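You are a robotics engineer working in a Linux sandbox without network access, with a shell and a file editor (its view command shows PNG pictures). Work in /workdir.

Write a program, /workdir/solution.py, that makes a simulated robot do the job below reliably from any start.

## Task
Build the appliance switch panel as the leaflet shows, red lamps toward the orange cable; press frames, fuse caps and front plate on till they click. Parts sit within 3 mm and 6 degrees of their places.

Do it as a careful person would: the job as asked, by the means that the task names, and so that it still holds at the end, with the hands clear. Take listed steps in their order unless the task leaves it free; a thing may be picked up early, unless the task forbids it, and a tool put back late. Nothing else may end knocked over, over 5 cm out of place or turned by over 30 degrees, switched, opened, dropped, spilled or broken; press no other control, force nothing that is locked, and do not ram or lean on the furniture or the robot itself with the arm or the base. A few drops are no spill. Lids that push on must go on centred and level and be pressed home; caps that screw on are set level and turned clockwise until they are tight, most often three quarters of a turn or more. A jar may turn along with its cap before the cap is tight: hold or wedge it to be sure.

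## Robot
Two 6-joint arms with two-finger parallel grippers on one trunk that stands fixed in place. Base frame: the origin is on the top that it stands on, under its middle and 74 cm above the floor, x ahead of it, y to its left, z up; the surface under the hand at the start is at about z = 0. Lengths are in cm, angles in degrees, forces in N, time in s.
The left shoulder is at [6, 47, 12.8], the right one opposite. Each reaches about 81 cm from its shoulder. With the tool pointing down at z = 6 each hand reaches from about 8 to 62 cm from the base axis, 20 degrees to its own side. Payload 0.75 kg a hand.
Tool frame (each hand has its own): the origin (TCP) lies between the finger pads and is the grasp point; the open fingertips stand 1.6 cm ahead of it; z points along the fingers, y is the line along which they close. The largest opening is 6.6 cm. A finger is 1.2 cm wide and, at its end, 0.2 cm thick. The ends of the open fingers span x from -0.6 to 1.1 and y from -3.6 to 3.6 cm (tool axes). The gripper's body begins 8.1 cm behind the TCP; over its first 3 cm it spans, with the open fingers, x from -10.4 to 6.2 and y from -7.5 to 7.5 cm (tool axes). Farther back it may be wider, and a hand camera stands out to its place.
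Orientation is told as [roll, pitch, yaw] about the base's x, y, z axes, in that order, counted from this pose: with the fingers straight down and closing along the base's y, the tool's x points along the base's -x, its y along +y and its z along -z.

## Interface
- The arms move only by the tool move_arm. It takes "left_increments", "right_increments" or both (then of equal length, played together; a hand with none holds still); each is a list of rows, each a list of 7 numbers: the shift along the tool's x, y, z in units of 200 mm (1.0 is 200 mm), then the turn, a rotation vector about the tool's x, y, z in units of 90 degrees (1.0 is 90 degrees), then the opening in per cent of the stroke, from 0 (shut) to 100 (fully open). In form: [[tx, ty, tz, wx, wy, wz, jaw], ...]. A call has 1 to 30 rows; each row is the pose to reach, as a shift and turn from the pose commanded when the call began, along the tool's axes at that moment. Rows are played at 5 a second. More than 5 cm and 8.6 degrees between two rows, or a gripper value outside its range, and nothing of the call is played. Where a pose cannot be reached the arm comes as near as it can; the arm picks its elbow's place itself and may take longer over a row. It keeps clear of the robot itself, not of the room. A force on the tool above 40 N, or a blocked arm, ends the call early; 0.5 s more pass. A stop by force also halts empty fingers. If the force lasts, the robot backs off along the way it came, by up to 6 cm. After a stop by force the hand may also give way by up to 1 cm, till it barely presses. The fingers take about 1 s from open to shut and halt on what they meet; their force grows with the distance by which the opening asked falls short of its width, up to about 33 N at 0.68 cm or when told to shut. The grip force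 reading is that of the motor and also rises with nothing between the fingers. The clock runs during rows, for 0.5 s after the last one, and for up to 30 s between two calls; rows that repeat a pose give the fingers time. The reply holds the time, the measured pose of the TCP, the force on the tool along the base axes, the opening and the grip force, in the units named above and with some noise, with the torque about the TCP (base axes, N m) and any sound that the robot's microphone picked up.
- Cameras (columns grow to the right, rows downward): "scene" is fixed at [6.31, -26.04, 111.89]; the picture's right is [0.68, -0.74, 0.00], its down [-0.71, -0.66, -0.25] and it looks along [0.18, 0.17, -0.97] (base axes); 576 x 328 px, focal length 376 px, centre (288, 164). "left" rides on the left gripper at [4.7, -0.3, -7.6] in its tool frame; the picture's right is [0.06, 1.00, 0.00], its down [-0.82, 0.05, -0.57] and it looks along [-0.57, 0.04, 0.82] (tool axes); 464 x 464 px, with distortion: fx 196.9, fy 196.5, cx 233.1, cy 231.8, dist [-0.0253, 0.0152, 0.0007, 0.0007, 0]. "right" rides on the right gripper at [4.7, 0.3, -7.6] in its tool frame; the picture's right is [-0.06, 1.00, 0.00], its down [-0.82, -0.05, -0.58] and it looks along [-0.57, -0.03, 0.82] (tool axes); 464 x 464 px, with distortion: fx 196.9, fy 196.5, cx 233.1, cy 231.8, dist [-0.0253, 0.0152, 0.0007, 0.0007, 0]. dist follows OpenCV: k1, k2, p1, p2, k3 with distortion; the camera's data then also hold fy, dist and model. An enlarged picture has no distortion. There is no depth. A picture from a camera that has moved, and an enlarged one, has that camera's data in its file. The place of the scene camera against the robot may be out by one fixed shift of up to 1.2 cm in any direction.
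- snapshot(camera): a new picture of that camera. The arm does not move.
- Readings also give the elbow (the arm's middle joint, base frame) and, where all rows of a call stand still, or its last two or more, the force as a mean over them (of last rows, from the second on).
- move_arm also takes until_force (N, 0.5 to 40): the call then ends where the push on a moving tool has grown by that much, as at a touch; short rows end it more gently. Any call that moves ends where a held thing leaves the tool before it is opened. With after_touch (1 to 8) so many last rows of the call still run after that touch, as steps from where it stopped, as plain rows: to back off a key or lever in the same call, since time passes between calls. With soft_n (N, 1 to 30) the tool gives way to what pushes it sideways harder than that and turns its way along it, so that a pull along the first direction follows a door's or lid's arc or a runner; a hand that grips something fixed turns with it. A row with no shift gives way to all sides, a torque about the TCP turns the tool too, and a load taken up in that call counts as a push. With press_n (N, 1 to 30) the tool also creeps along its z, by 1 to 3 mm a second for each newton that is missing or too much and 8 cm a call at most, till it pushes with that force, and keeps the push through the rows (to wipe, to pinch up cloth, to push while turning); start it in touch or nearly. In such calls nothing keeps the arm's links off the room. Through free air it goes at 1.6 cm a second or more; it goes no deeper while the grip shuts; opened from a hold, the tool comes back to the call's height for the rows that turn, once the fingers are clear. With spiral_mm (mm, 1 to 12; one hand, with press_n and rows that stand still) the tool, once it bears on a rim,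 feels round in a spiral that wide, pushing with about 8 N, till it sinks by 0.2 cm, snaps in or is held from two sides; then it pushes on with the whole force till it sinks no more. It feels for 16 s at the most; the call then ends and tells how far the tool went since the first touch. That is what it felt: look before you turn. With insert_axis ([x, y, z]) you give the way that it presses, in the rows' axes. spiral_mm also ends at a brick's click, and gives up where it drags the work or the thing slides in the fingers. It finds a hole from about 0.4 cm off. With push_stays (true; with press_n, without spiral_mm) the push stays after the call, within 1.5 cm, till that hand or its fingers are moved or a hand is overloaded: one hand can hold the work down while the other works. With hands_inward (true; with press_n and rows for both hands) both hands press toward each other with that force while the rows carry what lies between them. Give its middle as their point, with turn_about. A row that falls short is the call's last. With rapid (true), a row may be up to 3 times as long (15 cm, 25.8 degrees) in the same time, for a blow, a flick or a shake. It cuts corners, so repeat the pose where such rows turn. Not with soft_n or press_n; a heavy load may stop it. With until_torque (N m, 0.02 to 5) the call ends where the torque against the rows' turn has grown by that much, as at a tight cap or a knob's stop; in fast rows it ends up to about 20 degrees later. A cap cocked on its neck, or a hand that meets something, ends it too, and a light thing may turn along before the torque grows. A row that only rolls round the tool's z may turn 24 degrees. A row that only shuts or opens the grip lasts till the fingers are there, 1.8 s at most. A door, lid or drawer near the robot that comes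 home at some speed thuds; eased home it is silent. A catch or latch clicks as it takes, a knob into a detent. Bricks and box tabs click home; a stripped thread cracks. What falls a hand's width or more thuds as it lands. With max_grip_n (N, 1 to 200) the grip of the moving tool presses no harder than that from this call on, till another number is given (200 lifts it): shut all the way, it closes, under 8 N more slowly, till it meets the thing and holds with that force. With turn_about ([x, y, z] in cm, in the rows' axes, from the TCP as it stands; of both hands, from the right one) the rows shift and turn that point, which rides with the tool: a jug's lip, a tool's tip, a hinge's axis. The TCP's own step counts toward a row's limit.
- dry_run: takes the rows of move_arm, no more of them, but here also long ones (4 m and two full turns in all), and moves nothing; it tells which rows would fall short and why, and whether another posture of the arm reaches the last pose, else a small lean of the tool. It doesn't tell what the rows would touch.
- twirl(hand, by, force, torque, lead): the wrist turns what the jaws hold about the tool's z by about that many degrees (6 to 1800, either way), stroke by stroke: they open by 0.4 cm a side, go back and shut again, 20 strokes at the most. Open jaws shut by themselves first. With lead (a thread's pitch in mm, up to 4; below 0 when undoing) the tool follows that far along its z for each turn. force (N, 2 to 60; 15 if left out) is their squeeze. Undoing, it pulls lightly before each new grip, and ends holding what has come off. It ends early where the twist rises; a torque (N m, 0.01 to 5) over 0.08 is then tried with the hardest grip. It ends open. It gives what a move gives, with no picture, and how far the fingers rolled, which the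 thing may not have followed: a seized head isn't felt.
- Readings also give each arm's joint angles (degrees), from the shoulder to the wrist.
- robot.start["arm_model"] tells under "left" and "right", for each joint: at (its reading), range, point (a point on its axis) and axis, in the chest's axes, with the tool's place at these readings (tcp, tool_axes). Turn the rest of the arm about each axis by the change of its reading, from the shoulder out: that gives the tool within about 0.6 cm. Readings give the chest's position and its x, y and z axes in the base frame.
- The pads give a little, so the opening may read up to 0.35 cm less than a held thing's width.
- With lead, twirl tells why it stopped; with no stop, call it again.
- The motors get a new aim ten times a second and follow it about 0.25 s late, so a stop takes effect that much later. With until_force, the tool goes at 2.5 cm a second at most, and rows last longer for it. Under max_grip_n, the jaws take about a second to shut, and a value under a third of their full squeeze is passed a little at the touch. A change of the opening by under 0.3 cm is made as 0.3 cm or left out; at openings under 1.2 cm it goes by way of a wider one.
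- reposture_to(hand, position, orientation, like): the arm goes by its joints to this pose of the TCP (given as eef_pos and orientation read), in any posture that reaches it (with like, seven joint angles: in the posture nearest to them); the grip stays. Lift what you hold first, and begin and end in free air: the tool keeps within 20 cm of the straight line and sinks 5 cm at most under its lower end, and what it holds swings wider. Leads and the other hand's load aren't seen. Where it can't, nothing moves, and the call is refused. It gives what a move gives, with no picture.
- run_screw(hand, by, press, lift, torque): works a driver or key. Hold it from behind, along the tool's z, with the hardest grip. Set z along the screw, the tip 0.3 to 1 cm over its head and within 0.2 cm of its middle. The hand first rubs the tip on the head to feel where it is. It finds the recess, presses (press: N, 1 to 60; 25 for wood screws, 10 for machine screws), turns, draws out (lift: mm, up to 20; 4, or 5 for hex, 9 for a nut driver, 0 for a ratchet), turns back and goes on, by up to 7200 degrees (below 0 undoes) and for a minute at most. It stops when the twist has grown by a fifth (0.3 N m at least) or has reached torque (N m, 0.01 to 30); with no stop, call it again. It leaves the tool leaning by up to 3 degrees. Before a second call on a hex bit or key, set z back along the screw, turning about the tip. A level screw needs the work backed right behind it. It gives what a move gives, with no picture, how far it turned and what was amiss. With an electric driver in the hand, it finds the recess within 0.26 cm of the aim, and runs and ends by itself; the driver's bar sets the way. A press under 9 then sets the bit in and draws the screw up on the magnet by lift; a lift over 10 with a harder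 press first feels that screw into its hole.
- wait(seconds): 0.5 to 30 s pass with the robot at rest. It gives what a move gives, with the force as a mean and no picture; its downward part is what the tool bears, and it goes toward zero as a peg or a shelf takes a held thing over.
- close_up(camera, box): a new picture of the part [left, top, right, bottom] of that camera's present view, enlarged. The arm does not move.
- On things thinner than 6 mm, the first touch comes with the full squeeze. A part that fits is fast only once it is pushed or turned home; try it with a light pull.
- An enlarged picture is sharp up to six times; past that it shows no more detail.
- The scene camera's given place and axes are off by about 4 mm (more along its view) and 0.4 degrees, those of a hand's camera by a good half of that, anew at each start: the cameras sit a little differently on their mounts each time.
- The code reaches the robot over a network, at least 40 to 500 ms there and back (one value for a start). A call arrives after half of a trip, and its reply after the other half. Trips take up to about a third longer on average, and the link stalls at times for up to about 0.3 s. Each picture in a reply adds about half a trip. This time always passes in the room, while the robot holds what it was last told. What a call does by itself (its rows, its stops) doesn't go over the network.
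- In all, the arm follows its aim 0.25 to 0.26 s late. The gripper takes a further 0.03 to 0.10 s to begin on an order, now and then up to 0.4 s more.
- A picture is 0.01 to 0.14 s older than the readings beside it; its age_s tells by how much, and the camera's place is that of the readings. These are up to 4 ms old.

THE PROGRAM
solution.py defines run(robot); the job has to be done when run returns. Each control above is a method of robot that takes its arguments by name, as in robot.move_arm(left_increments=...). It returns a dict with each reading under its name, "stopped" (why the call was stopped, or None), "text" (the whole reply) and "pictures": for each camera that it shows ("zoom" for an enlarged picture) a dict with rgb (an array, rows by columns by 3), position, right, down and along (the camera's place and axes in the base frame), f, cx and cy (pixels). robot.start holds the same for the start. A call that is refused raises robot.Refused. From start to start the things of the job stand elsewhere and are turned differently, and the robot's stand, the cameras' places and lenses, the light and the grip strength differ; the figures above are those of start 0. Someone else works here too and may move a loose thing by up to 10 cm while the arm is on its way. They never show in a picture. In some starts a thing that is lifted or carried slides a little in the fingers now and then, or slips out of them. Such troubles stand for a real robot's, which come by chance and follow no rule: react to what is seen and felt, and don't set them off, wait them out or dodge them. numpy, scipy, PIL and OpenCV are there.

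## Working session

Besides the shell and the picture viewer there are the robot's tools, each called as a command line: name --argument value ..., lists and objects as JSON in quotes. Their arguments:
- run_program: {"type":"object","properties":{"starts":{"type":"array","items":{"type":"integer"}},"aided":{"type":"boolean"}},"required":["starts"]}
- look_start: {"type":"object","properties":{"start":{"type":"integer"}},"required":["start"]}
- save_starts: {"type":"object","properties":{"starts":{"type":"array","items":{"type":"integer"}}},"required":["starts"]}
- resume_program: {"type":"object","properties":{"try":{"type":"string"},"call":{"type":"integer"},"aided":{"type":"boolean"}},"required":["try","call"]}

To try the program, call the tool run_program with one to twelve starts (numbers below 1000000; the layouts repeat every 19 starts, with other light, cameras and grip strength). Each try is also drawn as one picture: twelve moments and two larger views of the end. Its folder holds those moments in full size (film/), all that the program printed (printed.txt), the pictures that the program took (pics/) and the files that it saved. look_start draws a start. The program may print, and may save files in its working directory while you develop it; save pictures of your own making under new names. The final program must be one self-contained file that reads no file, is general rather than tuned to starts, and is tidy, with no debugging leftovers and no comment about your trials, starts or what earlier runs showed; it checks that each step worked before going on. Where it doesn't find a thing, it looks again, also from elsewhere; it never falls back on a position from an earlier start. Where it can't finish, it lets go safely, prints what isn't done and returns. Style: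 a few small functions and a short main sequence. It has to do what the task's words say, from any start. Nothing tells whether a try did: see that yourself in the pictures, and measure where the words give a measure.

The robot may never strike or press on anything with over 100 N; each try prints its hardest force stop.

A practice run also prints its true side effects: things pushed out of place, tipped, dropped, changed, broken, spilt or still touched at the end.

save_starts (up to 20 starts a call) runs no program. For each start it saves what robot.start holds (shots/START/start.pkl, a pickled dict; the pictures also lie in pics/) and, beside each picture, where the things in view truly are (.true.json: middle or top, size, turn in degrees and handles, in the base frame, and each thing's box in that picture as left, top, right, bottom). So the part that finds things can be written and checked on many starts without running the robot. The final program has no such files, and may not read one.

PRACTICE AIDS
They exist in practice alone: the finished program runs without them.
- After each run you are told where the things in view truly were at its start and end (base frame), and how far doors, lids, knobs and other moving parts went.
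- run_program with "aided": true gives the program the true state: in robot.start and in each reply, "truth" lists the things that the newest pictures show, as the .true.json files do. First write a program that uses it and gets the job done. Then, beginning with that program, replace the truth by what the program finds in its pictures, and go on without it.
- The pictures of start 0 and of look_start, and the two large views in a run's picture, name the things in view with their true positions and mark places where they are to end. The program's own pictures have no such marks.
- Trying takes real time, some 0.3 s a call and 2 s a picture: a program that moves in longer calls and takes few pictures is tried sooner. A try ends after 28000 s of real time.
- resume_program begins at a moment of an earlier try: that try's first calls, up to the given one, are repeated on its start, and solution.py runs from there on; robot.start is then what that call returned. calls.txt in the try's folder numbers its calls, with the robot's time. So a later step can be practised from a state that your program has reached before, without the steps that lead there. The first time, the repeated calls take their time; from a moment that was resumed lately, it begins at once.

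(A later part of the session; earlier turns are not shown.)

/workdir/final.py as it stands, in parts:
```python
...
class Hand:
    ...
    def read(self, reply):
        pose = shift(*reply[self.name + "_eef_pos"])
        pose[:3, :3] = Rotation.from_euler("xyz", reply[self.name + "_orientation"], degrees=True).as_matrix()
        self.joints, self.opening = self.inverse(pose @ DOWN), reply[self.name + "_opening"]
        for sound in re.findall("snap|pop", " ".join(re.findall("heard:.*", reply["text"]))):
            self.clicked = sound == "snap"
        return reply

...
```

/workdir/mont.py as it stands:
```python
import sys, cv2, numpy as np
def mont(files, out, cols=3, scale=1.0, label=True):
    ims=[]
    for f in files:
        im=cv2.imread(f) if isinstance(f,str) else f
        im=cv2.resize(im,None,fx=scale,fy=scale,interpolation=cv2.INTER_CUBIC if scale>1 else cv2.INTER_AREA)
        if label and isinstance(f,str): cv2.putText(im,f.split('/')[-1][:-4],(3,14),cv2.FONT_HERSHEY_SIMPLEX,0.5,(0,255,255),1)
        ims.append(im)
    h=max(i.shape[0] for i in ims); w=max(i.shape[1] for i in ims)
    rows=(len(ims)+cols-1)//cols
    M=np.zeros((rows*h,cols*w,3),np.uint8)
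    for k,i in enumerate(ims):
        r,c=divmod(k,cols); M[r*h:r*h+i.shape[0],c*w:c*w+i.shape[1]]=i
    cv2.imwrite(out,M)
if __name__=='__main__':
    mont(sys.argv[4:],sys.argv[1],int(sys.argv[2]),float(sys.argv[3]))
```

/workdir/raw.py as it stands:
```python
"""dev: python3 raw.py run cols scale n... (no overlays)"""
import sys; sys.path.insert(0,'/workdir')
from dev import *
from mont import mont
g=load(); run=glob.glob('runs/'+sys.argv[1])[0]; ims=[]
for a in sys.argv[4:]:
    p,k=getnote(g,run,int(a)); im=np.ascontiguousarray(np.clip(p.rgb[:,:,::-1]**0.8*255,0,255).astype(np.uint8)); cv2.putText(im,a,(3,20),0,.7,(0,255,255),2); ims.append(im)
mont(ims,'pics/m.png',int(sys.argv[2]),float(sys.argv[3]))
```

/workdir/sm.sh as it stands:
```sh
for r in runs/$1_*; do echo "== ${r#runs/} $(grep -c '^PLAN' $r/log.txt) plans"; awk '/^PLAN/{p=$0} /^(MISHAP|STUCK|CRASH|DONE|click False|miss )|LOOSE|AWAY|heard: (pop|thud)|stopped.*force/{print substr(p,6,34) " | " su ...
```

resume_program --try "044_start102" --call 659

```text
start 102: the program ran to its end; ended at 1066 s after 106 calls; force stops 0; side effects: none; picture: runs/046_start102/film.png
truly, at the start (base frame, cm): fridge switch module middle [13.3, 6.5, 1.9], turned 13.0 degrees; fuse module middle [32.3, -35.7, 3.3], turned -103.0 degrees; cartridge fuse middle [23.0, -15.1, 2.5], turned -90.0 degrees; hood switch module middle [15.3, 20.1, 1.9], turned -98.0 degrees; fuse module middle [35.2, -15.5, 3.3], turned 142.0 degrees; cartridge fuse middle [23.0, -22.3, 2.5], turned -90.0 degrees; washer switch module middle [22.0, 17.9, 3.1], turned -65.0 degrees; fuse module middle [34.3, -25.2, 3.3], turned -92.0 degrees; cartridge fuse middle [23.0, -18.7, 2.5], turned -90.0 degrees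; hob switch module middle [21.3, 28.8, 3.1], turned -122.0 degrees; fuse module middle [33.9, -30.8, 3.3], turned -95.0 degrees; cartridge fuse middle [23.0, -25.9, 2.5], turned -90.0 degrees; grid frame middle [45.5, 22.0, 2.3], turned -90.0 degrees; grid frame middle [36.7, 22.0, 2.3], turned -90.0 degrees; fuse cap middle [27.7, -14.0, 2.1], turned -90.0 degrees; fuse cap middle [27.7, -19.2, 2.1], turned -90.0 degrees
truly, at the end (base frame, cm): fridge switch module middle [36.6, 4.8, 6.9], turned -90.0 degrees; fuse module middle [30.6, -2.9, 7.1], turned 90.0 degrees; cartridge fuse middle [30.7, 4.8, 8.8], turned 16.0 degrees; hood switch module middle [36.6, 2.3, 6.9], turned -90.0 degrees; fuse module middle [30.6, 4.8, 7.1], turned 90.0 degrees; washer switch module middle [36.6, -0.3, 6.9], turned -90.0 degrees; fuse module middle [30.6, 2.3, 7.1], turned 90.0 degrees; hob switch module middle [36.6, -2.8, 6.9], turned -90.0 degrees; fuse module middle [30.6, -0.2, 7.1], turned 90.0 degrees; grid frame middle [30.6, 1.0, 6.9], turned -90.0 degrees; grid frame middle [36.6, 1.0, 6.9], turned 90.0 degrees; fuse cap middle [30.6, 4.8, 9.6], turned 166.0 degrees; fuse cap middle [30.6, 2.3, 9.6], turned 41.0 degrees; fuse cap middle [30.6, -0.2, 9.6], turned 48.0 degrees; fuse cap middle [30.6, -2.9, 9.6], turned 175.0 degrees; front plate middle [33.6, 1.0, 7.2], turned 90.0 degrees
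```

```bash
cd /workdir && : > resume.txt; cut -c1-200 runs/046_start102/log.txt | sed 's/  */ /g' | head -32
```

```text
saved s17 at call 659 t 929.4 cpu 1
PLAN cap at x -3, y -3.81 in the box [ 27.52 -29.5 2.04] right -6 1.56 0.0 0.9 True [-3. -3.81 2.08]
recognise cap [ 27.47 -29.93 2.05] 0 0 0.61 0.61 #0
recognise cap [ 27.5 -30. 2.02] 1 6 0.56 0.56 #1
shut 1.46 [-0.05 -0.06 -0.16]
held 0.36 [-0.02 -0.07 -0. -0.04 0.01 -0. ] 0.36 [-0.02 -0.07 -0. -0.04 0.01 -0. ] #2
held 0.53 [ 0. -0. -0.03 0.07 0.02 0. ] 0.53 [ 0. -0. -0.03 0.07 0.02 0. ] #3
held 0.4 [ 0. 0.01 -0. -0.01 0.01 0.02] 0.4 [ 0. 0.01 -0. -0.01 0.01 0.02] #4
panel [np.float64(0.58), np.float64(0.58)] 1317 [ 0.1 -0. 0. -0.14 0.03 -0.21] #5
over [-0.03 0.07 1.65 0.01 0.09 -0.12] [ 1.8 3.6 -1.3]
peck [-0.04 -0.12 0.77] [-3.2 -2.6 1.1]
down [0.16 0.24 0.25] [3.8 6.1 4.5]
held 0.4 [ 0. -0.02 -0.01 0.14 0.01 -0.01] 0.4 [ 0. -0.02 -0.01 0.14 0.01 -0.01] #6
seen [-0.03 -0.29 0.26 -0.58 0.19 0.18]
held 0.43 [ 0. -0. -0.01 -0.04 0.01 0.03] 0.43 [ 0. -0. -0.01 -0.04 0.01 0.03] #7
panel [np.float64(0.6), np.float64(0.6)] 1543 [-0.02 0. 0.02 -0.11 0.09 0.01] #8
over [ 0.06 -0.01 1.7 -0.51 -0.02 0.38] [ 1.7 3.7 -0.5]
peck [ 0.09 -0.01 0.87] [0.5 0.9 2.9]
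down [ 0. -0.14 0.24] [-0.6 -0.7 11.5]
held 0.42 [ 0. -0. -0. 0.09 0.01 0.01] 0.42 [ 0. -0. -0. 0.09 0.01 0.01] #9
seen [-0.08 0.12 0.24 -0.09 0.11 -0.14]
panel [np.float64(0.62), np.float64(0.61)] 1549 [-0.03 0.03 -0.03 0.1 -0.14 0.07] #10
seated cap 0.62 [ 0.02 -0.02 -0.06 -0.26 -0.28 -0.55] 0.61 [ 0.02 -0.01 -0.05 -0.35 -0.27 -2.39] #11
 truth [30.8 -3.14 9.57] []
touch [0.11 0.08 0.14] [-2.4 -5.4 0.9]
 press 6 [30.89 -3.11 10.52] [-0.6 -2.8 9.1] False
 press 9 [30.87 -3.12 10.53] [ 0.9 -0.2 14.1] False
 press 12 [30.84 -3.17 10.5 ] [-0.2 -1.7 16.5] False
 [710] move_arm 991.7 | heard: snap
 press 15 [30.93 -3.1 10.42] [ 3.8 5.8 19.7] True
click True [0.12 0.05 0.03]
panel [np.float64(0.56), np.float64(0.56)] 1401 [-0.02 -0.04 0. 0.22 -0.04 0.07] #12
```

```bash
cd /workdir && cat > dn.py <<'EOF'
import glob,os,re,sys,numpy as np
np.set_printoptions(precision=2,suppress=True,linewidth=200)
def vec(l): return np.array(re.search(r'\[([^\]]*)\]',l).group(1).split(),float)
D={}
for run in sorted(sum((glob.glob('runs/'+p+'_*') for p in sys.argv[1:]),[])):
    f=run+'/log.txt'
    if not os.path.exists(f): continue
    for l in open(f).read().split('\n'):
        if l.startswith('PLAN'):
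            k=re.match(r'PLAN (?:\w+ (?=switch|fuse at))?(.*?) at',l).group(1); side=1 if ' left ' in l else -1; first=True
            u=np.array([27,-47.*side]); u/=np.linalg.norm(u); v=np.array([-u[1],u[0]])
        if l.startswith('peck'): p=vec(l)
        if l.startswith('down') and first:
            d=vec(l); D.setdefault(k,[]).append([p[:2]@u,p[:2]@v,d[:2]@u,d[:2]@v,d[2]]); first=False
for k,A in D.items():
    A=np.array(A); print(k,len(A),'mean',A.mean(0),'sd',A.std(0),'max',np.abs(A).max(0))
EOF
python3 dn.py 030 033 043 044
```

```text
frame 85 mean [-0.01  0.    0.01  0.    0.1 ] sd [0.05 0.03 0.04 0.02 0.05] max [0.12 0.08 0.12 0.07 0.31]
switch 136 mean [-0.01  0.01  0.02 -0.    0.02] sd [0.05 0.04 0.07 0.04 0.28] max [0.13 0.11 0.4  0.13 1.79]
fuse module 129 mean [-0.01  0.01  0.    0.   -0.03] sd [0.05 0.03 0.05 0.04 0.08] max [0.12 0.08 0.11 0.11 0.28]
fuse 185 mean [ 0.   -0.01 -0.02 -0.    0.04] sd [0.08 0.04 0.08 0.05 0.11] max [0.21 0.11 0.23 0.14 0.41]
cap 177 mean [ 0.    0.    0.03 -0.01  0.06] sd [0.08 0.05 0.08 0.04 0.1 ] max [0.24 0.17 0.31 0.13 0.37]
```

run_program --starts '[104,105,106,107,108,109,110,111,112,113,114,115]'

```text
start 104: the program ran to its end; ended at 987 s after 714 calls; force stops 0; side effects: none; picture: runs/047_start104/film.png
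truly, at the start (base frame, cm): fridge switch module middle [17.3, -3.1, 1.9], turned 14.0 degrees; fuse module middle [34.3, -14.0, 3.3], turned -86.0 degrees; cartridge fuse middle [23.0, -15.1, 2.5], turned -90.0 degrees; hood switch module middle [23.7, 18.0, 3.1], turned -81.0 degrees; fuse module middle [33.9, -19.6, 3.3], turned -89.0 degrees; cartridge fuse middle [23.0, -22.3, 2.5], turned -90.0 degrees; washer switch module middle [13.5, 16.8, 1.9], turned -19.0 degrees; fuse module middle [33.4, -25.6, 3.3], turned 113.0 degrees; cartridge fuse middle [23.0, -18.7, 2.5], turned -90.0 degrees; hob switch module middle [22.2, 22.4, 3.1], turned 93.0 degrees; fuse module middle [31.1, -32.5, 3.3], turned 0.0 degrees; cartridge fuse middle [23.0, -25.9, 2.5], turned -90.0 degrees; grid frame middle [45.5, 22.0, 2.3], turned -90.0 degrees; grid frame middle [36.7, 22.0, 2.3], turned -90.0 degrees; fuse cap middle [27.7, -14.0, 2.1], turned -90.0 degrees; fuse cap middle [27.7, -19.2, 2.1], turned -90.0 degrees
truly, at the end (base frame, cm): fridge switch module middle [36.5, 4.8, 6.9], turned -90.0 degrees; fuse module middle [30.5, 4.8, 7.1], turned -90.0 degrees; cartridge fuse middle [30.5, 4.8, 8.8], turned 160.0 degrees; hood switch module middle [36.6, 2.3, 6.9], turned -90.0 degrees; fuse module middle [30.5, 2.3, 7.1], turned 90.0 degrees; washer switch module middle [36.5, -0.3, 6.9], turned -90.0 degrees; fuse module middle [30.5, -0.2, 7.1], turned -90.0 degrees; hob switch module middle [36.5, -2.8, 6.9], turned -90.0 degrees; fuse module middle [30.5, -2.8, 7.1], turned 90.0 degrees; grid frame middle [30.5, 1.0, 6.9], turned -90.0 degrees; grid frame middle [36.5, 1.0, 6.9], turned 90.0 degrees; fuse cap middle [30.5, 4.8, 9.6], turned 165.0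 degrees; fuse cap middle [30.5, 2.3, 9.6], turned 74.0 degrees; fuse cap middle [30.5, -0.2, 9.6], turned -74.0 degrees; fuse cap middle [30.5, -2.8, 9.6], turned -179.0 degrees; front plate middle [33.5, 1.0, 7.2], turned -90.0 degrees

start 105: the program ran to its end; ended at 1309 s after 745 calls; force stops 0; side effects: none; picture: runs/047_start105/film.png
truly, at the start (base frame, cm): fridge switch module middle [29.2, 33.8, 3.1], turned -165.0 degrees; fuse module middle [42.1, -31.2, 3.3], turned -42.0 degrees; cartridge fuse middle [23.0, -25.1, 2.5], turned -90.0 degrees; hood switch module middle [21.4, 20.2, 3.1], turned 83.0 degrees; fuse module middle [35.1, -30.9, 3.3], turned -99.0 degrees; cartridge fuse middle [23.0, -32.3, 2.5], turned -90.0 degrees; washer switch module middle [14.5, -14.9, 1.9], turned -13.0 degrees; fuse module middle [33.9, -23.4, 3.3], turned -177.0 degrees; cartridge fuse middle [23.0, -28.7, 2.5], turned -90.0 degrees; fuse module middle [34.5, -38.1, 3.3], turned 9.0 degrees; cartridge fuse middle [23.0, -35.9, 2.5], turned -90.0 degrees; grid frame middle [45.5, 12.0, 2.3], turned -90.0 degrees; grid frame middle [36.7, 12.0, 2.3], turned -90.0 degrees; fuse cap middle [27.7, -24.0, 2.1], turned -90.0 degrees; fuse cap middle [27.7, -29.2, 2.1], turned -90.0 degrees; fuse cap middle [27.7, -34.4, 2.1], turned -90.0 degrees
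truly, at the end (base frame, cm): fridge switch module middle [36.3, -4.9, 6.9], turned -91.0 degrees; fuse module middle [30.2, -9.9, 7.1], turned 90.0 degrees; hood switch module middle [36.3, -7.5, 6.9], turned -91.0 degrees; fuse module middle [30.2, -7.4, 7.1], turned -91.0 degrees; washer switch module middle [36.3, -10.0, 6.9], turned -90.0 degrees; fuse module middle [30.3, -4.9, 7.1], turned -90.0 degrees; hob switch module middle [36.3, -12.5, 6.9], turned -90.0 degrees; fuse module middle [30.3, -12.5, 7.1], turned 90.0 degrees; grid frame middle [30.3, -8.7, 6.9], turned -90.0 degrees; grid frame middle [36.3, -8.7, 6.9], turned -91.0 degrees; fuse cap middle [30.3, -4.9, 9.6], turned 91.0 degrees; fuse cap middle [30.2, -7.4, 9.6], turned 86.0 degrees; fuse cap middle [30.2, -9.9, 9.6], turned 140.0 degrees; fuse cap middle [30.3, -12.5, 9.6], turned -16.0 degrees; front plate middle [33.3, -8.7, 7.2], turned 90.0 degrees; switch box middle [34.3, -8.7, 4.3], turned -90.0 degrees

start 106: the program ran to its end; ended at 1080 s after 711 calls; force stops 0; side effects: none; picture: runs/047_start106/film.png
truly, at the start (base frame, cm): fridge switch module middle [15.7, 0.4, 1.9], turned -18.0 degrees; fuse module middle [34.3, -24.0, 3.3], turned -86.0 degrees; hood switch module middle [26.5, 9.1, 3.1], turned -130.0 degrees; fuse module middle [43.7, -31.4, 3.3], turned -117.0 degrees; cartridge fuse middle [23.0, -32.3, 2.5], turned -90.0 degrees; washer switch module middle [16.1, 11.9, 1.9], turned 166.0 degrees; fuse module middle [30.5, -49.9, 3.3], turned 69.0 degrees; hob switch module middle [17.6, 27.2, 2.4], turned 84.0 degrees; fuse module middle [34.1, -43.0, 3.3], turned -95.0 degrees; grid frame middle [45.5, 12.0, 2.3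], turned -90.0 degrees; grid frame middle [36.7, 12.0, 2.3], turned -90.0 degrees; fuse cap middle [27.7, -24.0, 2.1], turned -90.0 degrees; fuse cap middle [27.7, -29.2, 2.1], turned -90.0 degrees; fuse cap middle [27.7, -34.4, 2.1], turned -90.0 degrees; fuse cap middle [27.7, -39.6, 2.1], turned -90.0 degrees; front plate middle [45.5, -42.5, 3.9], turned -90.0 degrees
truly, at the end (base frame, cm): fridge switch module middle [36.6, -5.3, 6.9], turned -90.0 degrees; fuse module middle [30.6, -5.4, 7.1], turned -90.0 degrees; hood switch module middle [36.5, -7.9, 6.9], turned -90.0 degrees; fuse module middle [30.5, -7.9, 7.1], turned -90.0 degrees; washer switch module middle [36.5, -10.4, 6.9], turned -90.0 degrees; fuse module middle [30.6, -13.0, 7.1], turned 90.0 degrees; hob switch module middle [36.5, -13.0, 6.9], turned -90.0 degrees; fuse module middle [30.5, -10.5, 7.1], turned 90.0 degrees; grid frame middle [30.6, -9.2, 6.9], turned -90.0 degrees; grid frame middle [36.6, -9.2, 6.9], turned -90.0 degrees; fuse cap middle [30.6, -5.4, 9.6], turned 6.0 degrees; fuse cap middle [30.5, -7.9, 9.6], turned 112.0 degrees; fuse cap middle [30.5, -10.5, 9.6], turned 51.0 degrees; fuse cap middle [30.6, -13.0, 9.6], turned 28.0 degrees; front plate middle [33.6, -9.2, 7.2], turned 90.0 degrees; switch box middle [34.6, -9.2, 4.3], turned -90.0 degrees

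start 107: the program ran to its end; ended at 2097 s after 1404 calls; force stops 0; side effects: none; picture: runs/047_start107/film.png
truly, at the start (base frame, cm): fridge switch module middle [22.8, 40.1, 3.1], turned -1.0 degrees; fuse module middle [32.5, -14.2, 3.3], turned 32.0 degrees; cartridge fuse middle [23.0, -15.1, 2.5], turned -90.0 degrees; hood switch module middle [28.0, 40.0, 3.1], turned 11.0 degrees; fuse module middle [33.9, -19.6, 3.3], turned -89.0 degrees; cartridge fuse middle [23.0, -22.3, 2.5], turned -90.0 degrees; washer switch module middle [16.0, 17.0, 2.3], turned -96.0 degrees; fuse module middle [30.3, -38.1, 3.3], turned 21.0 degrees; cartridge fuse middle [23.0, -18.7, 2.5], turned -90.0 degrees; hob switch module middle [17.2, 30.4, 2.4], turned -73.0 degrees; fuse module middle [33.8, -24.3, 3.3], turned -69.0 degrees; cartridge fuse middle [23.0, -25.9, 2.5], turned -90.0 degrees; grid frame middle [45.5, 22.0, 2.3], turned -90.0 degrees; grid frame middle [36.7, 22.0, 2.3], turned -90.0 degrees; fuse cap middle [27.7, -14.0, 2.1], turned -90.0 degrees; fuse cap middle [27.7, -19.2, 2.1], turned -90.0 degrees
truly, at the end (base frame, cm): fridge switch module middle [36.7, 4.9, 6.9], turned -90.0 degrees; fuse module middle [30.5, 4.9, 7.1], turned -90.0 degrees; hood switch module middle [36.6, 2.3, 6.9], turned -89.0 degrees; fuse module middle [30.5, 2.3, 7.1], turned 90.0 degrees; washer switch module middle [36.6, -0.2, 6.9], turned -90.0 degrees; fuse module middle [30.5, -2.8, 7.1], turned 90.0 degrees; hob switch module middle [36.5, -2.8, 6.9], turned -90.0 degrees; fuse module middle [30.5, -0.3, 7.1], turned 90.0 degrees; grid frame middle [30.6, 1.1, 6.9], turned -90.0 degrees; grid frame middle [36.6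, 1.1, 6.9], turned 90.0 degrees; fuse cap middle [30.5, 4.9, 9.6], turned 15.0 degrees; fuse cap middle [36.1, 9.9, 3.8], turned 89.0 degrees; fuse cap middle [30.5, 2.3, 9.6], turned 92.0 degrees; fuse cap middle [30.5, -0.3, 9.6], turned 56.0 degrees; front plate middle [45.5, -32.5, 3.9], turned -90.0 degrees

start 108: the program ran to its end; ended at 2120 s after 1560 calls; force stops 0; side effects: none; picture: runs/047_start108/film.png
truly, at the start (base frame, cm): fridge switch module middle [20.0, 32.7, 3.1], turned -72.0 degrees; fuse module middle [34.3, -14.0, 3.3], turned -86.0 degrees; cartridge fuse middle [23.0, -15.1, 2.5], turned -90.0 degrees; hood switch module middle [23.7, 24.7, 3.1], turned -94.0 degrees; fuse module middle [33.9, -19.6, 3.3], turned -89.0 degrees; cartridge fuse middle [23.0, -22.3, 2.5], turned -90.0 degrees; washer switch module middle [13.1, -3.6, 1.9], turned -15.0 degrees; fuse module middle [34.3, -25.2, 3.3], turned -92.0 degrees; cartridge fuse middle [23.0, -18.7, 2.5], turned -90.0 degrees; hob switch module middle [16.8, 17.9, 2.3], turned -100.0 degrees; fuse module middle [31.8, -34.5, 3.3], turned -160.0 degrees; cartridge fuse middle [23.0, -25.9, 2.5], turned -90.0 degrees; grid frame middle [45.5, 22.0, 2.3], turned -90.0 degrees; grid frame middle [36.7, 22.0, 2.3], turned -90.0 degrees; fuse cap middle [27.7, -14.0, 2.1], turned -90.0 degrees; fuse cap middle [27.7, -19.2, 2.1], turned -90.0 degrees
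truly, at the end (base frame, cm): fridge switch module middle [36.5, 4.9, 6.9], turned -90.0 degrees; fuse module middle [30.5, 4.8, 7.1], turned 91.0 degrees; hood switch module middle [36.6, 2.4, 6.9], turned -90.0 degrees; fuse module middle [30.5, 2.4, 7.1], turned 90.0 degrees; washer switch module middle [36.5, -0.2, 6.9], turned -90.0 degrees; fuse module middle [30.5, -0.3, 7.1], turned 90.0 degrees; hob switch module middle [36.6, -2.7, 6.9], turned -91.0 degrees; fuse module middle [30.5, -2.8, 7.1], turned -90.0 degrees; grid frame middle [30.5, 1.0, 6.9], turned -90.0 degrees; grid frame middle [36.5, 1.1, 6.9], turned 90.0 degrees; fuse cap middle [30.5, 4.8, 9.6], turned 168.0 degrees; fuse cap middle [36.6, 20.6, 2.0], turned 0.0 degrees; fuse cap middle [30.5, 2.4, 9.6], turned 139.0 degrees; fuse cap middle [30.5, -0.3, 9.6], turned 60.0 degrees; front plate middle [45.5, -32.5, 3.9], turned -90.0 degrees

start 109: the program ran to its end; ended at 966 s after 734 calls; force stops 0; side effects: none; picture: runs/047_start109/film.png
truly, at the start (base frame, cm): fridge switch module middle [16.0, 22.9, 1.9], turned 111.0 degrees; fuse module middle [34.3, -14.0, 3.3], turned -86.0 degrees; cartridge fuse middle [23.0, -15.1, 2.5], turned -90.0 degrees; hood switch module middle [23.2, 33.0, 3.1], turned -159.0 degrees; fuse module middle [33.9, -19.6, 3.3], turned -89.0 degrees; cartridge fuse middle [23.0, -22.3, 2.5], turned -90.0 degrees; washer switch module middle [28.3, 24.5, 3.1], turned 154.0 degrees; fuse module middle [34.3, -25.2, 3.3], turned -92.0 degrees; cartridge fuse middle [23.0, -18.7, 2.5], turned -90.0 degrees; hob switch module middle [16.2, 7.8, 1.9], turned 101.0 degrees; fuse module middle [49.0, -22.1, 3.3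], turned -82.0 degrees; cartridge fuse middle [23.0, -25.9, 2.5], turned -90.0 degrees; grid frame middle [45.5, 22.0, 2.3], turned -90.0 degrees; grid frame middle [36.7, 22.0, 2.3], turned -90.0 degrees; fuse cap middle [26.2, -12.2, 2.1], turned 2.0 degrees; fuse cap middle [27.7, -19.2, 2.1], turned -90.0 degrees
truly, at the end (base frame, cm): fridge switch module middle [36.5, 4.8, 6.9], turned -90.0 degrees; fuse module middle [30.5, 4.8, 7.1], turned 90.0 degrees; hood switch module middle [36.5, 2.3, 6.9], turned -90.0 degrees; fuse module middle [30.5, 2.2, 7.1], turned 90.0 degrees; washer switch module middle [36.5, -0.3, 6.9], turned -90.0 degrees; fuse module middle [30.5, -0.3, 7.1], turned -90.0 degrees; hob switch module middle [36.4, -2.9, 6.9], turned -90.0 degrees; fuse module middle [30.4, -2.9, 7.1], turned -90.0 degrees; grid frame middle [30.5, 1.0, 6.9], turned -90.0 degrees; grid frame middle [36.5, 1.0, 6.9], turned 89.0 degrees; fuse cap middle [30.5, 4.8, 9.6], turned -103.0 degrees; fuse cap middle [30.5, 2.2, 9.6], turned -9.0 degrees; fuse cap middle [30.5, -0.3, 9.6], turned 42.0 degrees; fuse cap middle [30.4, -2.9, 9.6], turned 53.0 degrees; front plate middle [33.5, 1.0, 7.2], turned 90.0 degrees

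start 110: the program ran to its end; ended at 927 s after 693 calls; force stops 0; side effects: none; picture: runs/047_start110/film.png
truly, at the start (base frame, cm): fridge switch module middle [16.7, 3.8, 1.9], turned 12.0 degrees; fuse module middle [30.5, -31.3, 3.3], turned 37.0 degrees; cartridge fuse middle [23.0, -10.1, 2.5], turned -90.0 degrees; hood switch module middle [26.4, 22.2, 3.1], turned 88.0 degrees; fuse module middle [35.2, -11.8, 3.3], turned 88.0 degrees; cartridge fuse middle [23.0, -17.3, 2.5], turned -90.0 degrees; washer switch module middle [15.8, 31.5, 1.9], turned -116.0 degrees; fuse module middle [34.3, -20.2, 3.3], turned -92.0 degrees; cartridge fuse middle [23.0, -13.7, 2.5], turned -90.0 degrees; hob switch module middle [16.4, 22.6, 1.9], turned 157.0 degrees; fuse module middle [33.9, -25.8, 3.3], turned -95.0 degrees; cartridge fuse middle [23.0, -20.9, 2.5], turned -90.0 degrees; grid frame middle [45.5, 27.0, 2.3], turned -90.0 degrees; grid frame middle [36.7, 27.0, 2.3], turned -90.0 degrees; fuse cap middle [27.7, -9.0, 2.1], turned -90.0 degrees; fuse cap middle [27.7, -14.2, 2.1], turned -90.0 degrees
truly, at the end (base frame, cm): fridge switch module middle [36.7, 9.4, 6.9], turned -90.0 degrees; fuse module middle [30.7, 1.8, 7.1], turned -90.0 degrees; hood switch module middle [36.8, 6.9, 6.9], turned -90.0 degrees; fuse module middle [30.7, 9.5, 7.1], turned 90.0 degrees; washer switch module middle [36.7, 4.4, 6.9], turned -90.0 degrees; fuse module middle [30.7, 6.9, 7.1], turned 89.0 degrees; hob switch module middle [36.7, 1.8, 6.9], turned -90.0 degrees; fuse module middle [30.7, 4.4, 7.1], turned 90.0 degrees; grid frame middle [30.7, 5.6, 6.9], turned -90.0 degrees; grid frame middle [36.7, 5.7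, 6.9], turned -90.0 degrees; fuse cap middle [30.7, 9.5, 9.6], turned -139.0 degrees; fuse cap middle [30.7, 6.9, 9.6], turned 12.0 degrees; fuse cap middle [30.7, 4.4, 9.6], turned 163.0 degrees; fuse cap middle [30.7, 1.8, 9.6], turned 168.0 degrees; front plate middle [33.7, 5.7, 7.2], turned -90.0 degrees; switch box middle [34.7, 5.7, 4.3], turned -90.0 degrees

start 111: the program ran to its end; ended at 988 s after 717 calls; force stops 0; side effects: none; picture: runs/047_start111/film.png
truly, at the start (base frame, cm): fridge switch module middle [15.4, -6.9, 1.2], turned 29.0 degrees; fuse module middle [45.8, -21.8, 3.3], turned 80.0 degrees; cartridge fuse middle [23.0, -15.1, 2.5], turned -90.0 degrees; hood switch module middle [16.9, 34.3, 1.9], turned 78.0 degrees; fuse module middle [39.8, -21.4, 3.3], turned 0.0 degrees; washer switch module middle [15.7, 9.9, 1.2], turned -35.0 degrees; fuse module middle [34.8, -28.5, 3.3], turned -2.0 degrees; cartridge fuse middle [23.0, -18.7, 2.5], turned -90.0 degrees; hob switch module middle [17.7, 26.9, 2.4], turned -90.0 degrees; fuse module middle [31.1, -37.5, 3.3], turned -158.0 degrees; grid frame middle [45.5, 22.0, 2.3], turned -90.0 degrees; grid frame middle [36.7, 22.0, 2.3], turned -90.0 degrees; fuse cap middle [27.7, -14.0, 2.1], turned -90.0 degrees; fuse cap middle [27.7, -19.2, 2.1], turned -90.0 degrees; fuse cap middle [27.7, -24.4, 2.1], turned -90.0 degrees; fuse cap middle [28.4, -28.0, 2.1], turned 42.0 degrees
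truly, at the end (base frame, cm): fridge switch module middle [36.3, 4.7, 6.9], turned -90.0 degrees; fuse module middle [30.3, 2.1, 7.1], turned 90.0 degrees; cartridge fuse middle [30.3, 4.7, 8.8], turned 11.0 degrees; hood switch module middle [36.3, 2.2, 6.9], turned -90.0 degrees; fuse module middle [30.3, 4.7, 7.1], turned 90.0 degrees; washer switch module middle [36.4, -0.3, 6.9], turned -90.0 degrees; fuse module middle [30.3, -0.4, 7.1], turned 91.0 degrees; cartridge fuse middle [30.3, -0.4, 8.8], turned 166.0 degrees; hob switch module middle [36.4, -2.9, 6.9], turned -90.0 degrees; fuse module middle [30.4, -3.0, 7.1], turned -90.0 degrees; grid frame middle [30.3, 0.9, 6.9], turned -90.0 degrees; grid frame middle [36.3, 0.9, 6.9], turned 90.0 degrees; fuse cap middle [30.3, 4.7, 9.6], turned 166.0 degrees; fuse cap middle [30.3, 2.1, 9.6], turned 95.0 degrees; fuse cap middle [30.3, -0.4, 9.6], turned 49.0 degrees; fuse cap middle [30.4, -3.0, 9.6], turned -61.0 degrees

start 112: the program ran to its end; ended at 1449 s after 924 calls; force stops 0; side effects: none; picture: runs/047_start112/film.png
truly, at the start (base frame, cm): fridge switch module middle [16.3, 11.7, 1.9], turned -144.0 degrees; fuse module middle [34.3, -24.0, 3.3], turned -86.0 degrees; hood switch module middle [26.7, 28.0, 3.1], turned -35.0 degrees; fuse module middle [35.1, -33.8, 3.3], turned 11.0 degrees; washer switch module middle [29.7, 14.0, 3.1], turned 11.0 degrees; fuse module middle [33.5, -48.7, 3.3], turned -87.0 degrees; hob switch module middle [15.9, -2.8, 1.2], turned -55.0 degrees; fuse module middle [32.6, -42.3, 3.3], turned 44.0 degrees; grid frame middle [45.5, 12.0, 2.3], turned -90.0 degrees; grid frame middle [36.7, 12.0, 2.3], turned -90.0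 degrees; fuse cap middle [27.7, -24.0, 2.1], turned -90.0 degrees; fuse cap middle [27.7, -29.2, 2.1], turned -90.0 degrees; fuse cap middle [27.7, -34.4, 2.1], turned -90.0 degrees; fuse cap middle [27.7, -39.6, 2.1], turned -90.0 degrees; front plate middle [45.5, -42.5, 3.9], turned -90.0 degrees; switch box middle [34.5, -9.0, 4.3], turned -90.0 degrees
truly, at the end (base frame, cm): fridge switch module middle [36.8, -5.5, 6.9], turned -90.0 degrees; fuse module middle [30.7, -5.5, 7.1], turned -91.0 degrees; hood switch module middle [36.7, -8.0, 6.9], turned -90.0 degrees; fuse module middle [30.8, -8.0, 7.1], turned 89.0 degrees; washer switch module middle [36.7, -10.5, 6.9], turned -90.0 degrees; fuse module middle [30.7, -13.0, 7.1], turned -91.0 degrees; hob switch module middle [36.8, -13.0, 6.9], turned -90.0 degrees; fuse module middle [30.7, -10.5, 7.1], turned 89.0 degrees; grid frame middle [30.7, -9.2, 6.9], turned -91.0 degrees; grid frame middle [36.7, -9.3, 6.9], turned -90.0 degrees; fuse cap middle [30.7, -5.5, 9.6], turned 129.0 degrees; fuse cap middle [33.8, -8.4, 8.1], turned -1.0 degrees; fuse cap middle [30.8, -8.0, 9.6], turned -123.0 degrees; fuse cap middle [30.7, -10.5, 9.6], turned -157.0 degrees; front plate middle [45.5, -42.5, 3.9], turned -90.0 degrees; switch box middle [34.7, -9.2, 4.3], turned -90.0 degrees

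start 113: the program ran to its end; ended at 977 s after 709 calls; force stops 0; side effects: none; picture: runs/047_start113/film.png
truly, at the start (base frame, cm): fridge switch module middle [15.0, -0.3, 1.9], turned -164.0 degrees; fuse module middle [36.4, -24.6, 3.3], turned -118.0 degrees; cartridge fuse middle [23.0, -25.1, 2.5], turned -90.0 degrees; hood switch module middle [30.0, 30.0, 3.1], turned -11.0 degrees; fuse module middle [33.9, -29.6, 3.3], turned -89.0 degrees; cartridge fuse middle [23.0, -32.3, 2.5], turned -90.0 degrees; washer switch module middle [21.7, 6.8, 3.1], turned 74.0 degrees; fuse module middle [34.3, -35.2, 3.3], turned -92.0 degrees; cartridge fuse middle [23.0, -28.7, 2.5], turned -90.0 degrees; hob switch module middle [14.6, 25.7, 1.2], turned 17.0 degrees; fuse module middle [31.4, -44.7, 3.3], turned -31.0 degrees; grid frame middle [45.5, 12.0, 2.3], turned -90.0 degrees; grid frame middle [36.7, 12.0, 2.3], turned -90.0 degrees; fuse cap middle [27.7, -24.0, 2.1], turned -90.0 degrees; fuse cap middle [27.7, -29.2, 2.1], turned -90.0 degrees; fuse cap middle [27.7, -34.4, 2.1], turned -90.0 degrees
truly, at the end (base frame, cm): fridge switch module middle [36.5, -5.5, 6.9], turned -90.0 degrees; fuse module middle [30.5, -5.5, 7.1], turned -90.0 degrees; hood switch module middle [36.5, -8.0, 6.9], turned -90.0 degrees; fuse module middle [30.5, -8.0, 7.1], turned -90.0 degrees; washer switch module middle [36.5, -10.6, 6.9], turned -90.0 degrees; fuse module middle [30.5, -10.5, 7.1], turned -90.0 degrees; hob switch module middle [36.5, -13.1, 6.9], turned -90.0 degrees; fuse module middle [30.4, -13.1, 7.1], turned 90.0 degrees; grid frame middle [30.5, -9.3, 6.9], turned -90.0 degrees; fuse cap middle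 [30.5, -5.5, 9.6], turned 20.0 degrees; fuse cap middle [30.5, -8.0, 9.6], turned -151.0 degrees; fuse cap middle [30.5, -10.5, 9.6], turned -39.0 degrees; fuse cap middle [30.4, -13.1, 9.6], turned 18.0 degrees; front plate middle [33.5, -9.3, 7.2], turned 90.0 degrees; switch box middle [34.5, -9.3, 4.3], turned -90.0 degrees; switch kit board middle [35.5, -9.0, 2.1], turned -90.0 degrees

start 114: the program ran to its end; ended at 1104 s after 682 calls; force stops 0; side effects: none; picture: runs/047_start114/film.png
truly, at the start (base frame, cm): fridge switch module middle [24.0, 22.5, 3.1], turned -33.0 degrees; fuse module middle [34.3, -24.0, 3.3], turned -86.0 degrees; cartridge fuse middle [23.0, -25.1, 2.5], turned -90.0 degrees; hood switch module middle [28.0, 5.9, 3.1], turned -122.0 degrees; fuse module middle [31.2, -49.8, 3.3], turned -121.0 degrees; cartridge fuse middle [23.0, -32.3, 2.5], turned -90.0 degrees; washer switch module middle [14.9, -5.2, 1.9], turned 76.0 degrees; fuse module middle [34.5, -29.1, 3.3], turned -72.0 degrees; cartridge fuse middle [23.0, -28.7, 2.5], turned -90.0 degrees; hob switch module middle [21.6, 33.1, 3.1], turned 55.0 degrees; fuse module middle [47.5, -32.2, 3.3], turned 89.0 degrees; cartridge fuse middle [23.0, -35.9, 2.5], turned -90.0 degrees; grid frame middle [45.5, 12.0, 2.3], turned -90.0 degrees; grid frame middle [36.7, 12.0, 2.3], turned -90.0 degrees; fuse cap middle [27.7, -24.0, 2.1], turned -90.0 degrees; fuse cap middle [27.7, -29.2, 2.1], turned -90.0 degrees
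truly, at the end (base frame, cm): fridge switch module middle [36.5, -5.2, 6.9], turned -90.0 degrees; fuse module middle [30.5, -5.2, 7.1], turned -90.0 degrees; hood switch module middle [36.5, -7.8, 6.9], turned -90.0 degrees; fuse module middle [30.4, -12.8, 7.1], turned -90.0 degrees; washer switch module middle [36.5, -10.3, 6.9], turned -90.0 degrees; fuse module middle [30.4, -7.7, 7.1], turned -90.0 degrees; hob switch module middle [36.5, -12.8, 6.9], turned -90.0 degrees; fuse module middle [30.5, -10.3, 7.1], turned 90.0 degrees; grid frame middle [30.5, -9.0, 6.9], turned -90.0 degrees; grid frame middle [36.5, -9.0, 6.9], turned -90.0 degrees; fuse cap middle [30.5, -5.2, 9.6], turned 133.0 degrees; fuse cap middle [30.4, -7.7, 9.6], turned 73.0 degrees; fuse cap middle [30.5, -10.3, 9.6], turned 133.0 degrees; fuse cap middle [30.4, -12.8, 9.6], turned 172.0 degrees; front plate middle [33.5, -9.0, 7.2], turned 90.0 degrees; switch box middle [34.5, -9.0, 4.3], turned -90.0 degrees

start 115: the program ran to its end; ended at 1093 s after 669 calls; force stops 0; side effects: none; picture: runs/047_start115/film.png
truly, at the start (base frame, cm): fridge switch module middle [14.1, -5.8, 1.9], turned 131.0 degrees; fuse module middle [34.3, -14.0, 3.3], turned -86.0 degrees; hood switch module middle [24.8, 28.1, 3.1], turned -105.0 degrees; fuse module middle [33.6, -25.5, 3.3], turned -49.0 degrees; washer switch module middle [22.9, 17.2, 3.1], turned -27.0 degrees; fuse module middle [44.0, -22.5, 3.3], turned 93.0 degrees; hob switch module middle [29.4, 41.9, 3.1], turned 30.0 degrees; fuse module middle [33.5, -36.6, 3.3], turned -65.0 degrees; grid frame middle [45.5, 22.0, 2.3], turned -90.0 degrees; grid frame middle [36.7, 22.0, 2.3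], turned -90.0 degrees; fuse cap middle [27.7, -14.0, 2.1], turned -90.0 degrees; fuse cap middle [27.7, -19.2, 2.1], turned -90.0 degrees; fuse cap middle [27.7, -24.4, 2.1], turned -90.0 degrees; fuse cap middle [27.7, -29.6, 2.1], turned -90.0 degrees; front plate middle [45.5, -32.5, 3.9], turned -90.0 degrees; switch box middle [34.5, 1.0, 4.3], turned -90.0 degrees
truly, at the end (base frame, cm): fridge switch module middle [36.6, 4.9, 6.9], turned -91.0 degrees; fuse module middle [30.6, 4.9, 7.1], turned 90.0 degrees; hood switch module middle [36.7, 2.4, 6.9], turned -91.0 degrees; fuse module middle [30.6, -0.1, 7.1], turned -91.0 degrees; washer switch module middle [36.6, -0.2, 6.9], turned -91.0 degrees; fuse module middle [30.6, 2.4, 7.1], turned 90.0 degrees; hob switch module middle [36.6, -2.7, 6.9], turned -90.0 degrees; fuse module middle [30.5, -2.7, 7.1], turned -91.0 degrees; grid frame middle [30.6, 1.2, 6.9], turned -90.0 degrees; grid frame middle [36.6, 1.1, 6.9], turned 89.0 degrees; fuse cap middle [30.6, 4.9, 9.6], turned 162.0 degrees; fuse cap middle [30.6, 2.4, 9.6], turned -31.0 degrees; fuse cap middle [30.6, -0.1, 9.6], turned 47.0 degrees; fuse cap middle [30.5, -2.7, 9.6], turned 51.0 degrees; front plate middle [33.6, 1.1, 7.2], turned 89.0 degrees
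```

```bash
cd /workdir && sh sm.sh 047 | grep -v AWAY | cut -c1-150 | uniq | head -50; for s in 107 108 112; do echo == $s; awk '/PLAN cap at x -3, y 1.27/{p=1} p{print; if(/MISHAP/) exit}' runs/047_start$s/log.txt | cut -c1-170 | sed 's/  */ /g' | grep -v "truth\|^panel" | head -40; done
```

```text
== 047_start104 21 plans
cap at x -3, y 1.27 in the box [ 2 | held 0.34 [ 0. 0. 0. -0.08 0. -0. ] 0.69 [ 0. -0. 0.06 -0.09 7.86 0. ] LOOSE #177
cap at x -3, y -1.27 in the box [ | MISHAP it is not where it was seen
cap at x -3, y -1.27 in the box [ | held 0.37 [ 0. -0.01 -0. 0.01 0. -0.01] 0.66 [ 0. 0.01 0.06 -0.12 7.72 -0.01] LOOSE #191
plate at x 0, y 0 in the box [ 46. | DONE
== 047_start105 22 plans
yellow switch at x 3, y -3.81 in t | MISHAP it is not where it was seen
plate at x 0, y 0 in the box [ 45. | DONE
== 047_start106 23 plans
yellow switch at x 3, y -3.81 in t | MISHAP it is not where it was seen
plate at x 0, y 0 in the box [ 44. | DONE
== 047_start107 36 plans
cap at x -3, y 1.27 in the box [ 2 | held 0.4 [ 0. -0. 0. 0.03 0. -0. ] 0.69 [ 0. 0. 0.01 -0.1 7.12 0.01] LOOSE #189
cap at x -3, y 1.27 in the box [ 2 | MISHAP it does not lie in its seat
cap at x -3, y 1.27 in the box [36 | MISHAP it is not where it was seen
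cap at x -3, y -3.81 in the box [3 | MISHAP it is not where it was seen
cap at x -3, y -3.81 in the box [3 | STUCK cap at x -3, y -3.81 in the box it failed too often
== 047_start108 34 plans
cap at x -3, y 1.27 in the box [ 2 | MISHAP it does not lie in its seat
cap at x -3, y -3.81 in the box [3 | MISHAP it is not where it was seen
cap at x -3, y -3.81 in the box [3 | STUCK cap at x -3, y -3.81 in the box it failed too often
== 047_start109 21 plans
green switch at x 3, y 1.27 in the | MISHAP it is not where it was seen
plate at x 0, y 0 in the box [ 45. | DONE
== 047_start110 21 plans
fuse module at x -3, y 3.81 in the | MISHAP it is not where it was seen
plate at x 0, y 0 in the box [ 45. | DONE
== 047_start111 23 plans
fuse module at x -3, y 3.81 in the | MISHAP it is not where it was seen
cap at x -3, y 1.27 in the box [ 2 | held 0.32 [ 0. -0.01 0. 0.06 0. 0. ] 0.59 [ 0.01 0.01 0.02 -0.12 9.22 0.07] LOOSE #183
plate at x 0, y 0 in the box [ 45. | DONE
== 047_start112 21 plans
cap at x -3, y 1.27 in the box [ 2 | MISHAP it does not lie in its seat
cap at x -3, y -1.27 in the box [ | STUCK cap at x -3, y -3.81 in the box no part for it could be found and reached
== 047_start113 21 plans
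plate at x 0, y 0 in the box [ 44. | DONE
== 047_start114 22 plans
yellow switch at x 3, y -3.81 in t | MISHAP it is not where it was seen
cap at x -3, y 1.27 in the box [ 2 | held 0.3 [ 0. -0.01 -0.01 0.06 0. -0.01] 0.58 [-0. 0.04 0.15 0.14 8.46 -0.03] LOOSE #176
plate at x 0, y 0 in the box [ 45. | DONE
== 047_start115 20 plans
plate at x 0, y 0 in the box [ 45. | DONE
== 107
PLAN cap at x -3, y 1.27 in the box [ 28.56 -19.31 1.98] right -12 1.56 0.0 1.3 True [-3. 1.27 2.08]
recognise cap [ 28.39 -19.54 1.86] 1 0 0.56 0.56 #186
recognise cap [ 28.38 -19.57 1.92] 0 0 0.64 0.64 #187
shut 1.49 [0.01 0.02 0.13]
held 0.36 [-0.05 -0.07 -0. -0.03 0. -0.01] 0.36 [-0.05 -0.07 -0. -0.03 0. -0.01] #188
held 0.4 [ 0. -0. 0. 0.03 0. -0. ] 0.69 [ 0. 0. 0.01 -0.1 7.12 0.01] LOOSE #189
held 0.62 [ 0. -0. -0. -0.11 0. 0.02] 0.62 [ 0. -0. -0. -0.11 0. 0.02] #190
over [ 0.05 -0.05 1.72 -0.42 -0.77 0.02] [ 1. 1.9 -2. ]
peck [-0.02 -0.03 0.78] [-1.4 -4.1 0.5]
down [0. 0. 0.08] [ 0.8 1. 10.5]
held 0.58 [ 0. -0. 0. -0. 0. -0.01] 0.58 [ 0. -0. 0. -0. 0. -0.01] #192
seen [ 0. -0.01 0.07 -0.03 -0.1 0.13]
seated cap 0.11 [-0.14 0. -0.06 0.1 -0.62 -0.12] 0.14 [ 0.85 0.85 0.87 1.88 -2.77 -0.49] #194
seated cap 0.14 [-0.04 -0.26 0.05 0.16 -0.26 -0.01] 0.14 [-0.12 -0.34 0.03 -1.51 2.29 0.4 ] #196
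seated cap 0.12 [-0.04 -0.2 0.09 0.58 0.94 0.04] 0.12 [-0.05 -0.36 -0.09 -0.42 1.75 1.34] #198
MISHAP it does not lie in its seat
== 108
PLAN cap at x -3, y 1.27 in the box [ 27.56 -19.22 2.01] right -12 1.56 0.0 1.31 True [-3. 1.27 2.08]
recognise cap [ 27.65 -19.43 1.83] 0 -3 0.66 0.66 #174
recognise cap [ 27.65 -19.44 1.88] 0 -3 0.65 0.65 #175
shut 1.48 [-0.01 -0.11 -0.18]
held 0.31 [-0.02 -0. -0. 0. 0. -0.04] 0.31 [-0.02 -0. -0. 0. 0. -0.04] #176
held 0.32 [-0. -0. 0. 0. 0. -0.02] 0.32 [-0. -0. 0. 0. 0. -0.02] #177
held 0.37 [ 0. 0. -0. -0.02 0. -0.04] 0.37 [ 0. 0. -0. -0.02 0. -0.04] #178
over [ 0.02 -0.04 1.61 -0.08 -0.13 0.24] [3.2 7.3 0.4]
peck [-0.09 -0.1 0.58] [-2.4 -4. -1. ]
down [-0.02 0.08 0.17] [4.3 8.3 2.8]
held 0.33 [ 0. -0.03 -0.01 0. 0. 0. ] 0.33 [ 0. -0.03 -0.01 0. 0. 0. ] #180
seen [ 0.05 -0.04 0.19 0.03 -0.28 0.07]
seated cap 0.09 [-0.16 -0.08 0.02 0.62 -0.98 0.03] 0.14 [-0.13 -0.52 -0.6 0.56 2.98 -2.01] #182
seated cap 0.12 [-0.07 -0.17 0.05 0.02 0.73 0.02] 0.12 [-0.13 -0.36 0.01 -2.85 1.6 -0.31] #184
seated cap 0.07 [-0.04 -0.17 0.05 0.41 0.12 -0.02] 0.17 [-0.05 -0.41 0.13 -0.85 -3.54 -2.61] AWAY #186
MISHAP it does not lie in its seat
== 112
PLAN cap at x -3, y 1.27 in the box [ 27.62 -29.1 2. ] right 0 1.56 0.0 0.77 True [-3. 1.27 2.08]
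recognise cap [ 27.85 -29.23 1.98] 0 0 0.66 0.66 #186
recognise cap [ 27.87 -29.23 1.94] 0 0 0.64 0.64 #187
shut 1.48 [-0.02 -0.06 -0.02]
held 0.5 [-0.05 -0.03 -0. -0.04 0.01 0.04] 0.5 [-0.05 -0.03 -0. -0.04 0.01 0.04] #188
held 0.5 [ 0. -0. -0.01 -0.02 0.02 0.02] 0.5 [ 0. -0. -0.01 -0.02 0.02 0.02] #189
held 0.53 [ 0. 0. -0.01 -0.04 0.02 0.05] 0.53 [ 0. 0. -0.01 -0.04 0.02 0.05] #190
over [ 0.06 0.04 1.61 0.24 -0.17 -0.07] [2.7 5.4 0.2]
peck [-0.02 -0.03 0.64] [-3.1 -3.7 0. ]
down [0.09 0.13 0.27] [ 0.5 2.2 -0.1]
held 0.57 [ 0. 0. -0.01 0.13 0.01 -0.01] 0.57 [ 0. 0. -0.01 0.13 0.01 -0.01] #192
seen [ 0.01 0.16 0.29 0.67 0.09 -0.11]
seated cap 0.08 [-0.04 -0.13 0.01 0.68 -0.22 0.24] 0.14 [ 0.28 0.1 0.21 -0.72 -0.49 2.59] #194
seated cap 0.16 [ 0.03 0.22 0.08 -0.34 0.18 0.3 ] 0.12 [ 0.27 0.3 0. 1.58 1.16 -2.12] #196
seated cap 0.18 [ 0.12 0.21 0.05 0.33 -0.03 0.07] 0.09 [ 0.28 0.28 0.01 -0.63 -1.17 0.09] #198
MISHAP it does not lie in its seat
```

```bash
cd /workdir && sed -i 's/    p,k=getnote(g,run,int(a)); im=/    r=run\n    if ":" in a: r,a=a.split(":"); r=glob.glob("runs\/"+r)[0]\n    p,k=getnote(g,r,int(a)); im=/' raw.py && python3 raw.py 047_start107 4 0.6 190 192 193 196 047_start108:178 047_start108:180 047_start108:181 047_start108:184 047_start112:190 047_start112:192 047_start112:193 047_start112:196; cat > calls.py <<'EOF'
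import sys,json
run,a,b=sys.argv[1],int(sys.argv[2]),int(sys.argv[3])
for l in open(f'runs/{run}/all.txt'):
    j=json.loads(l)
    if a<=j[0]<=b:
        t=j[3]; g=lambda k:([x.split(':',1)[1] for x in t.split('\n') if x.startswith(k)]+[''])[0]
        print(j[0],j[1][:4],g('time'),g('right_eef'),g('right_orient'),g('right_contact'),g('right_open'),g('right_grasp'),g('heard'))
EOF
grep -h "saved s15" runs/047_start{107,108,112}/log.txt
```

```text
saved s15 at call 567 t 820.7 cpu 96
saved s15 at call 549 t 766.0 cpu 83
saved s15 at call 567 t 959.5 cpu 96
```

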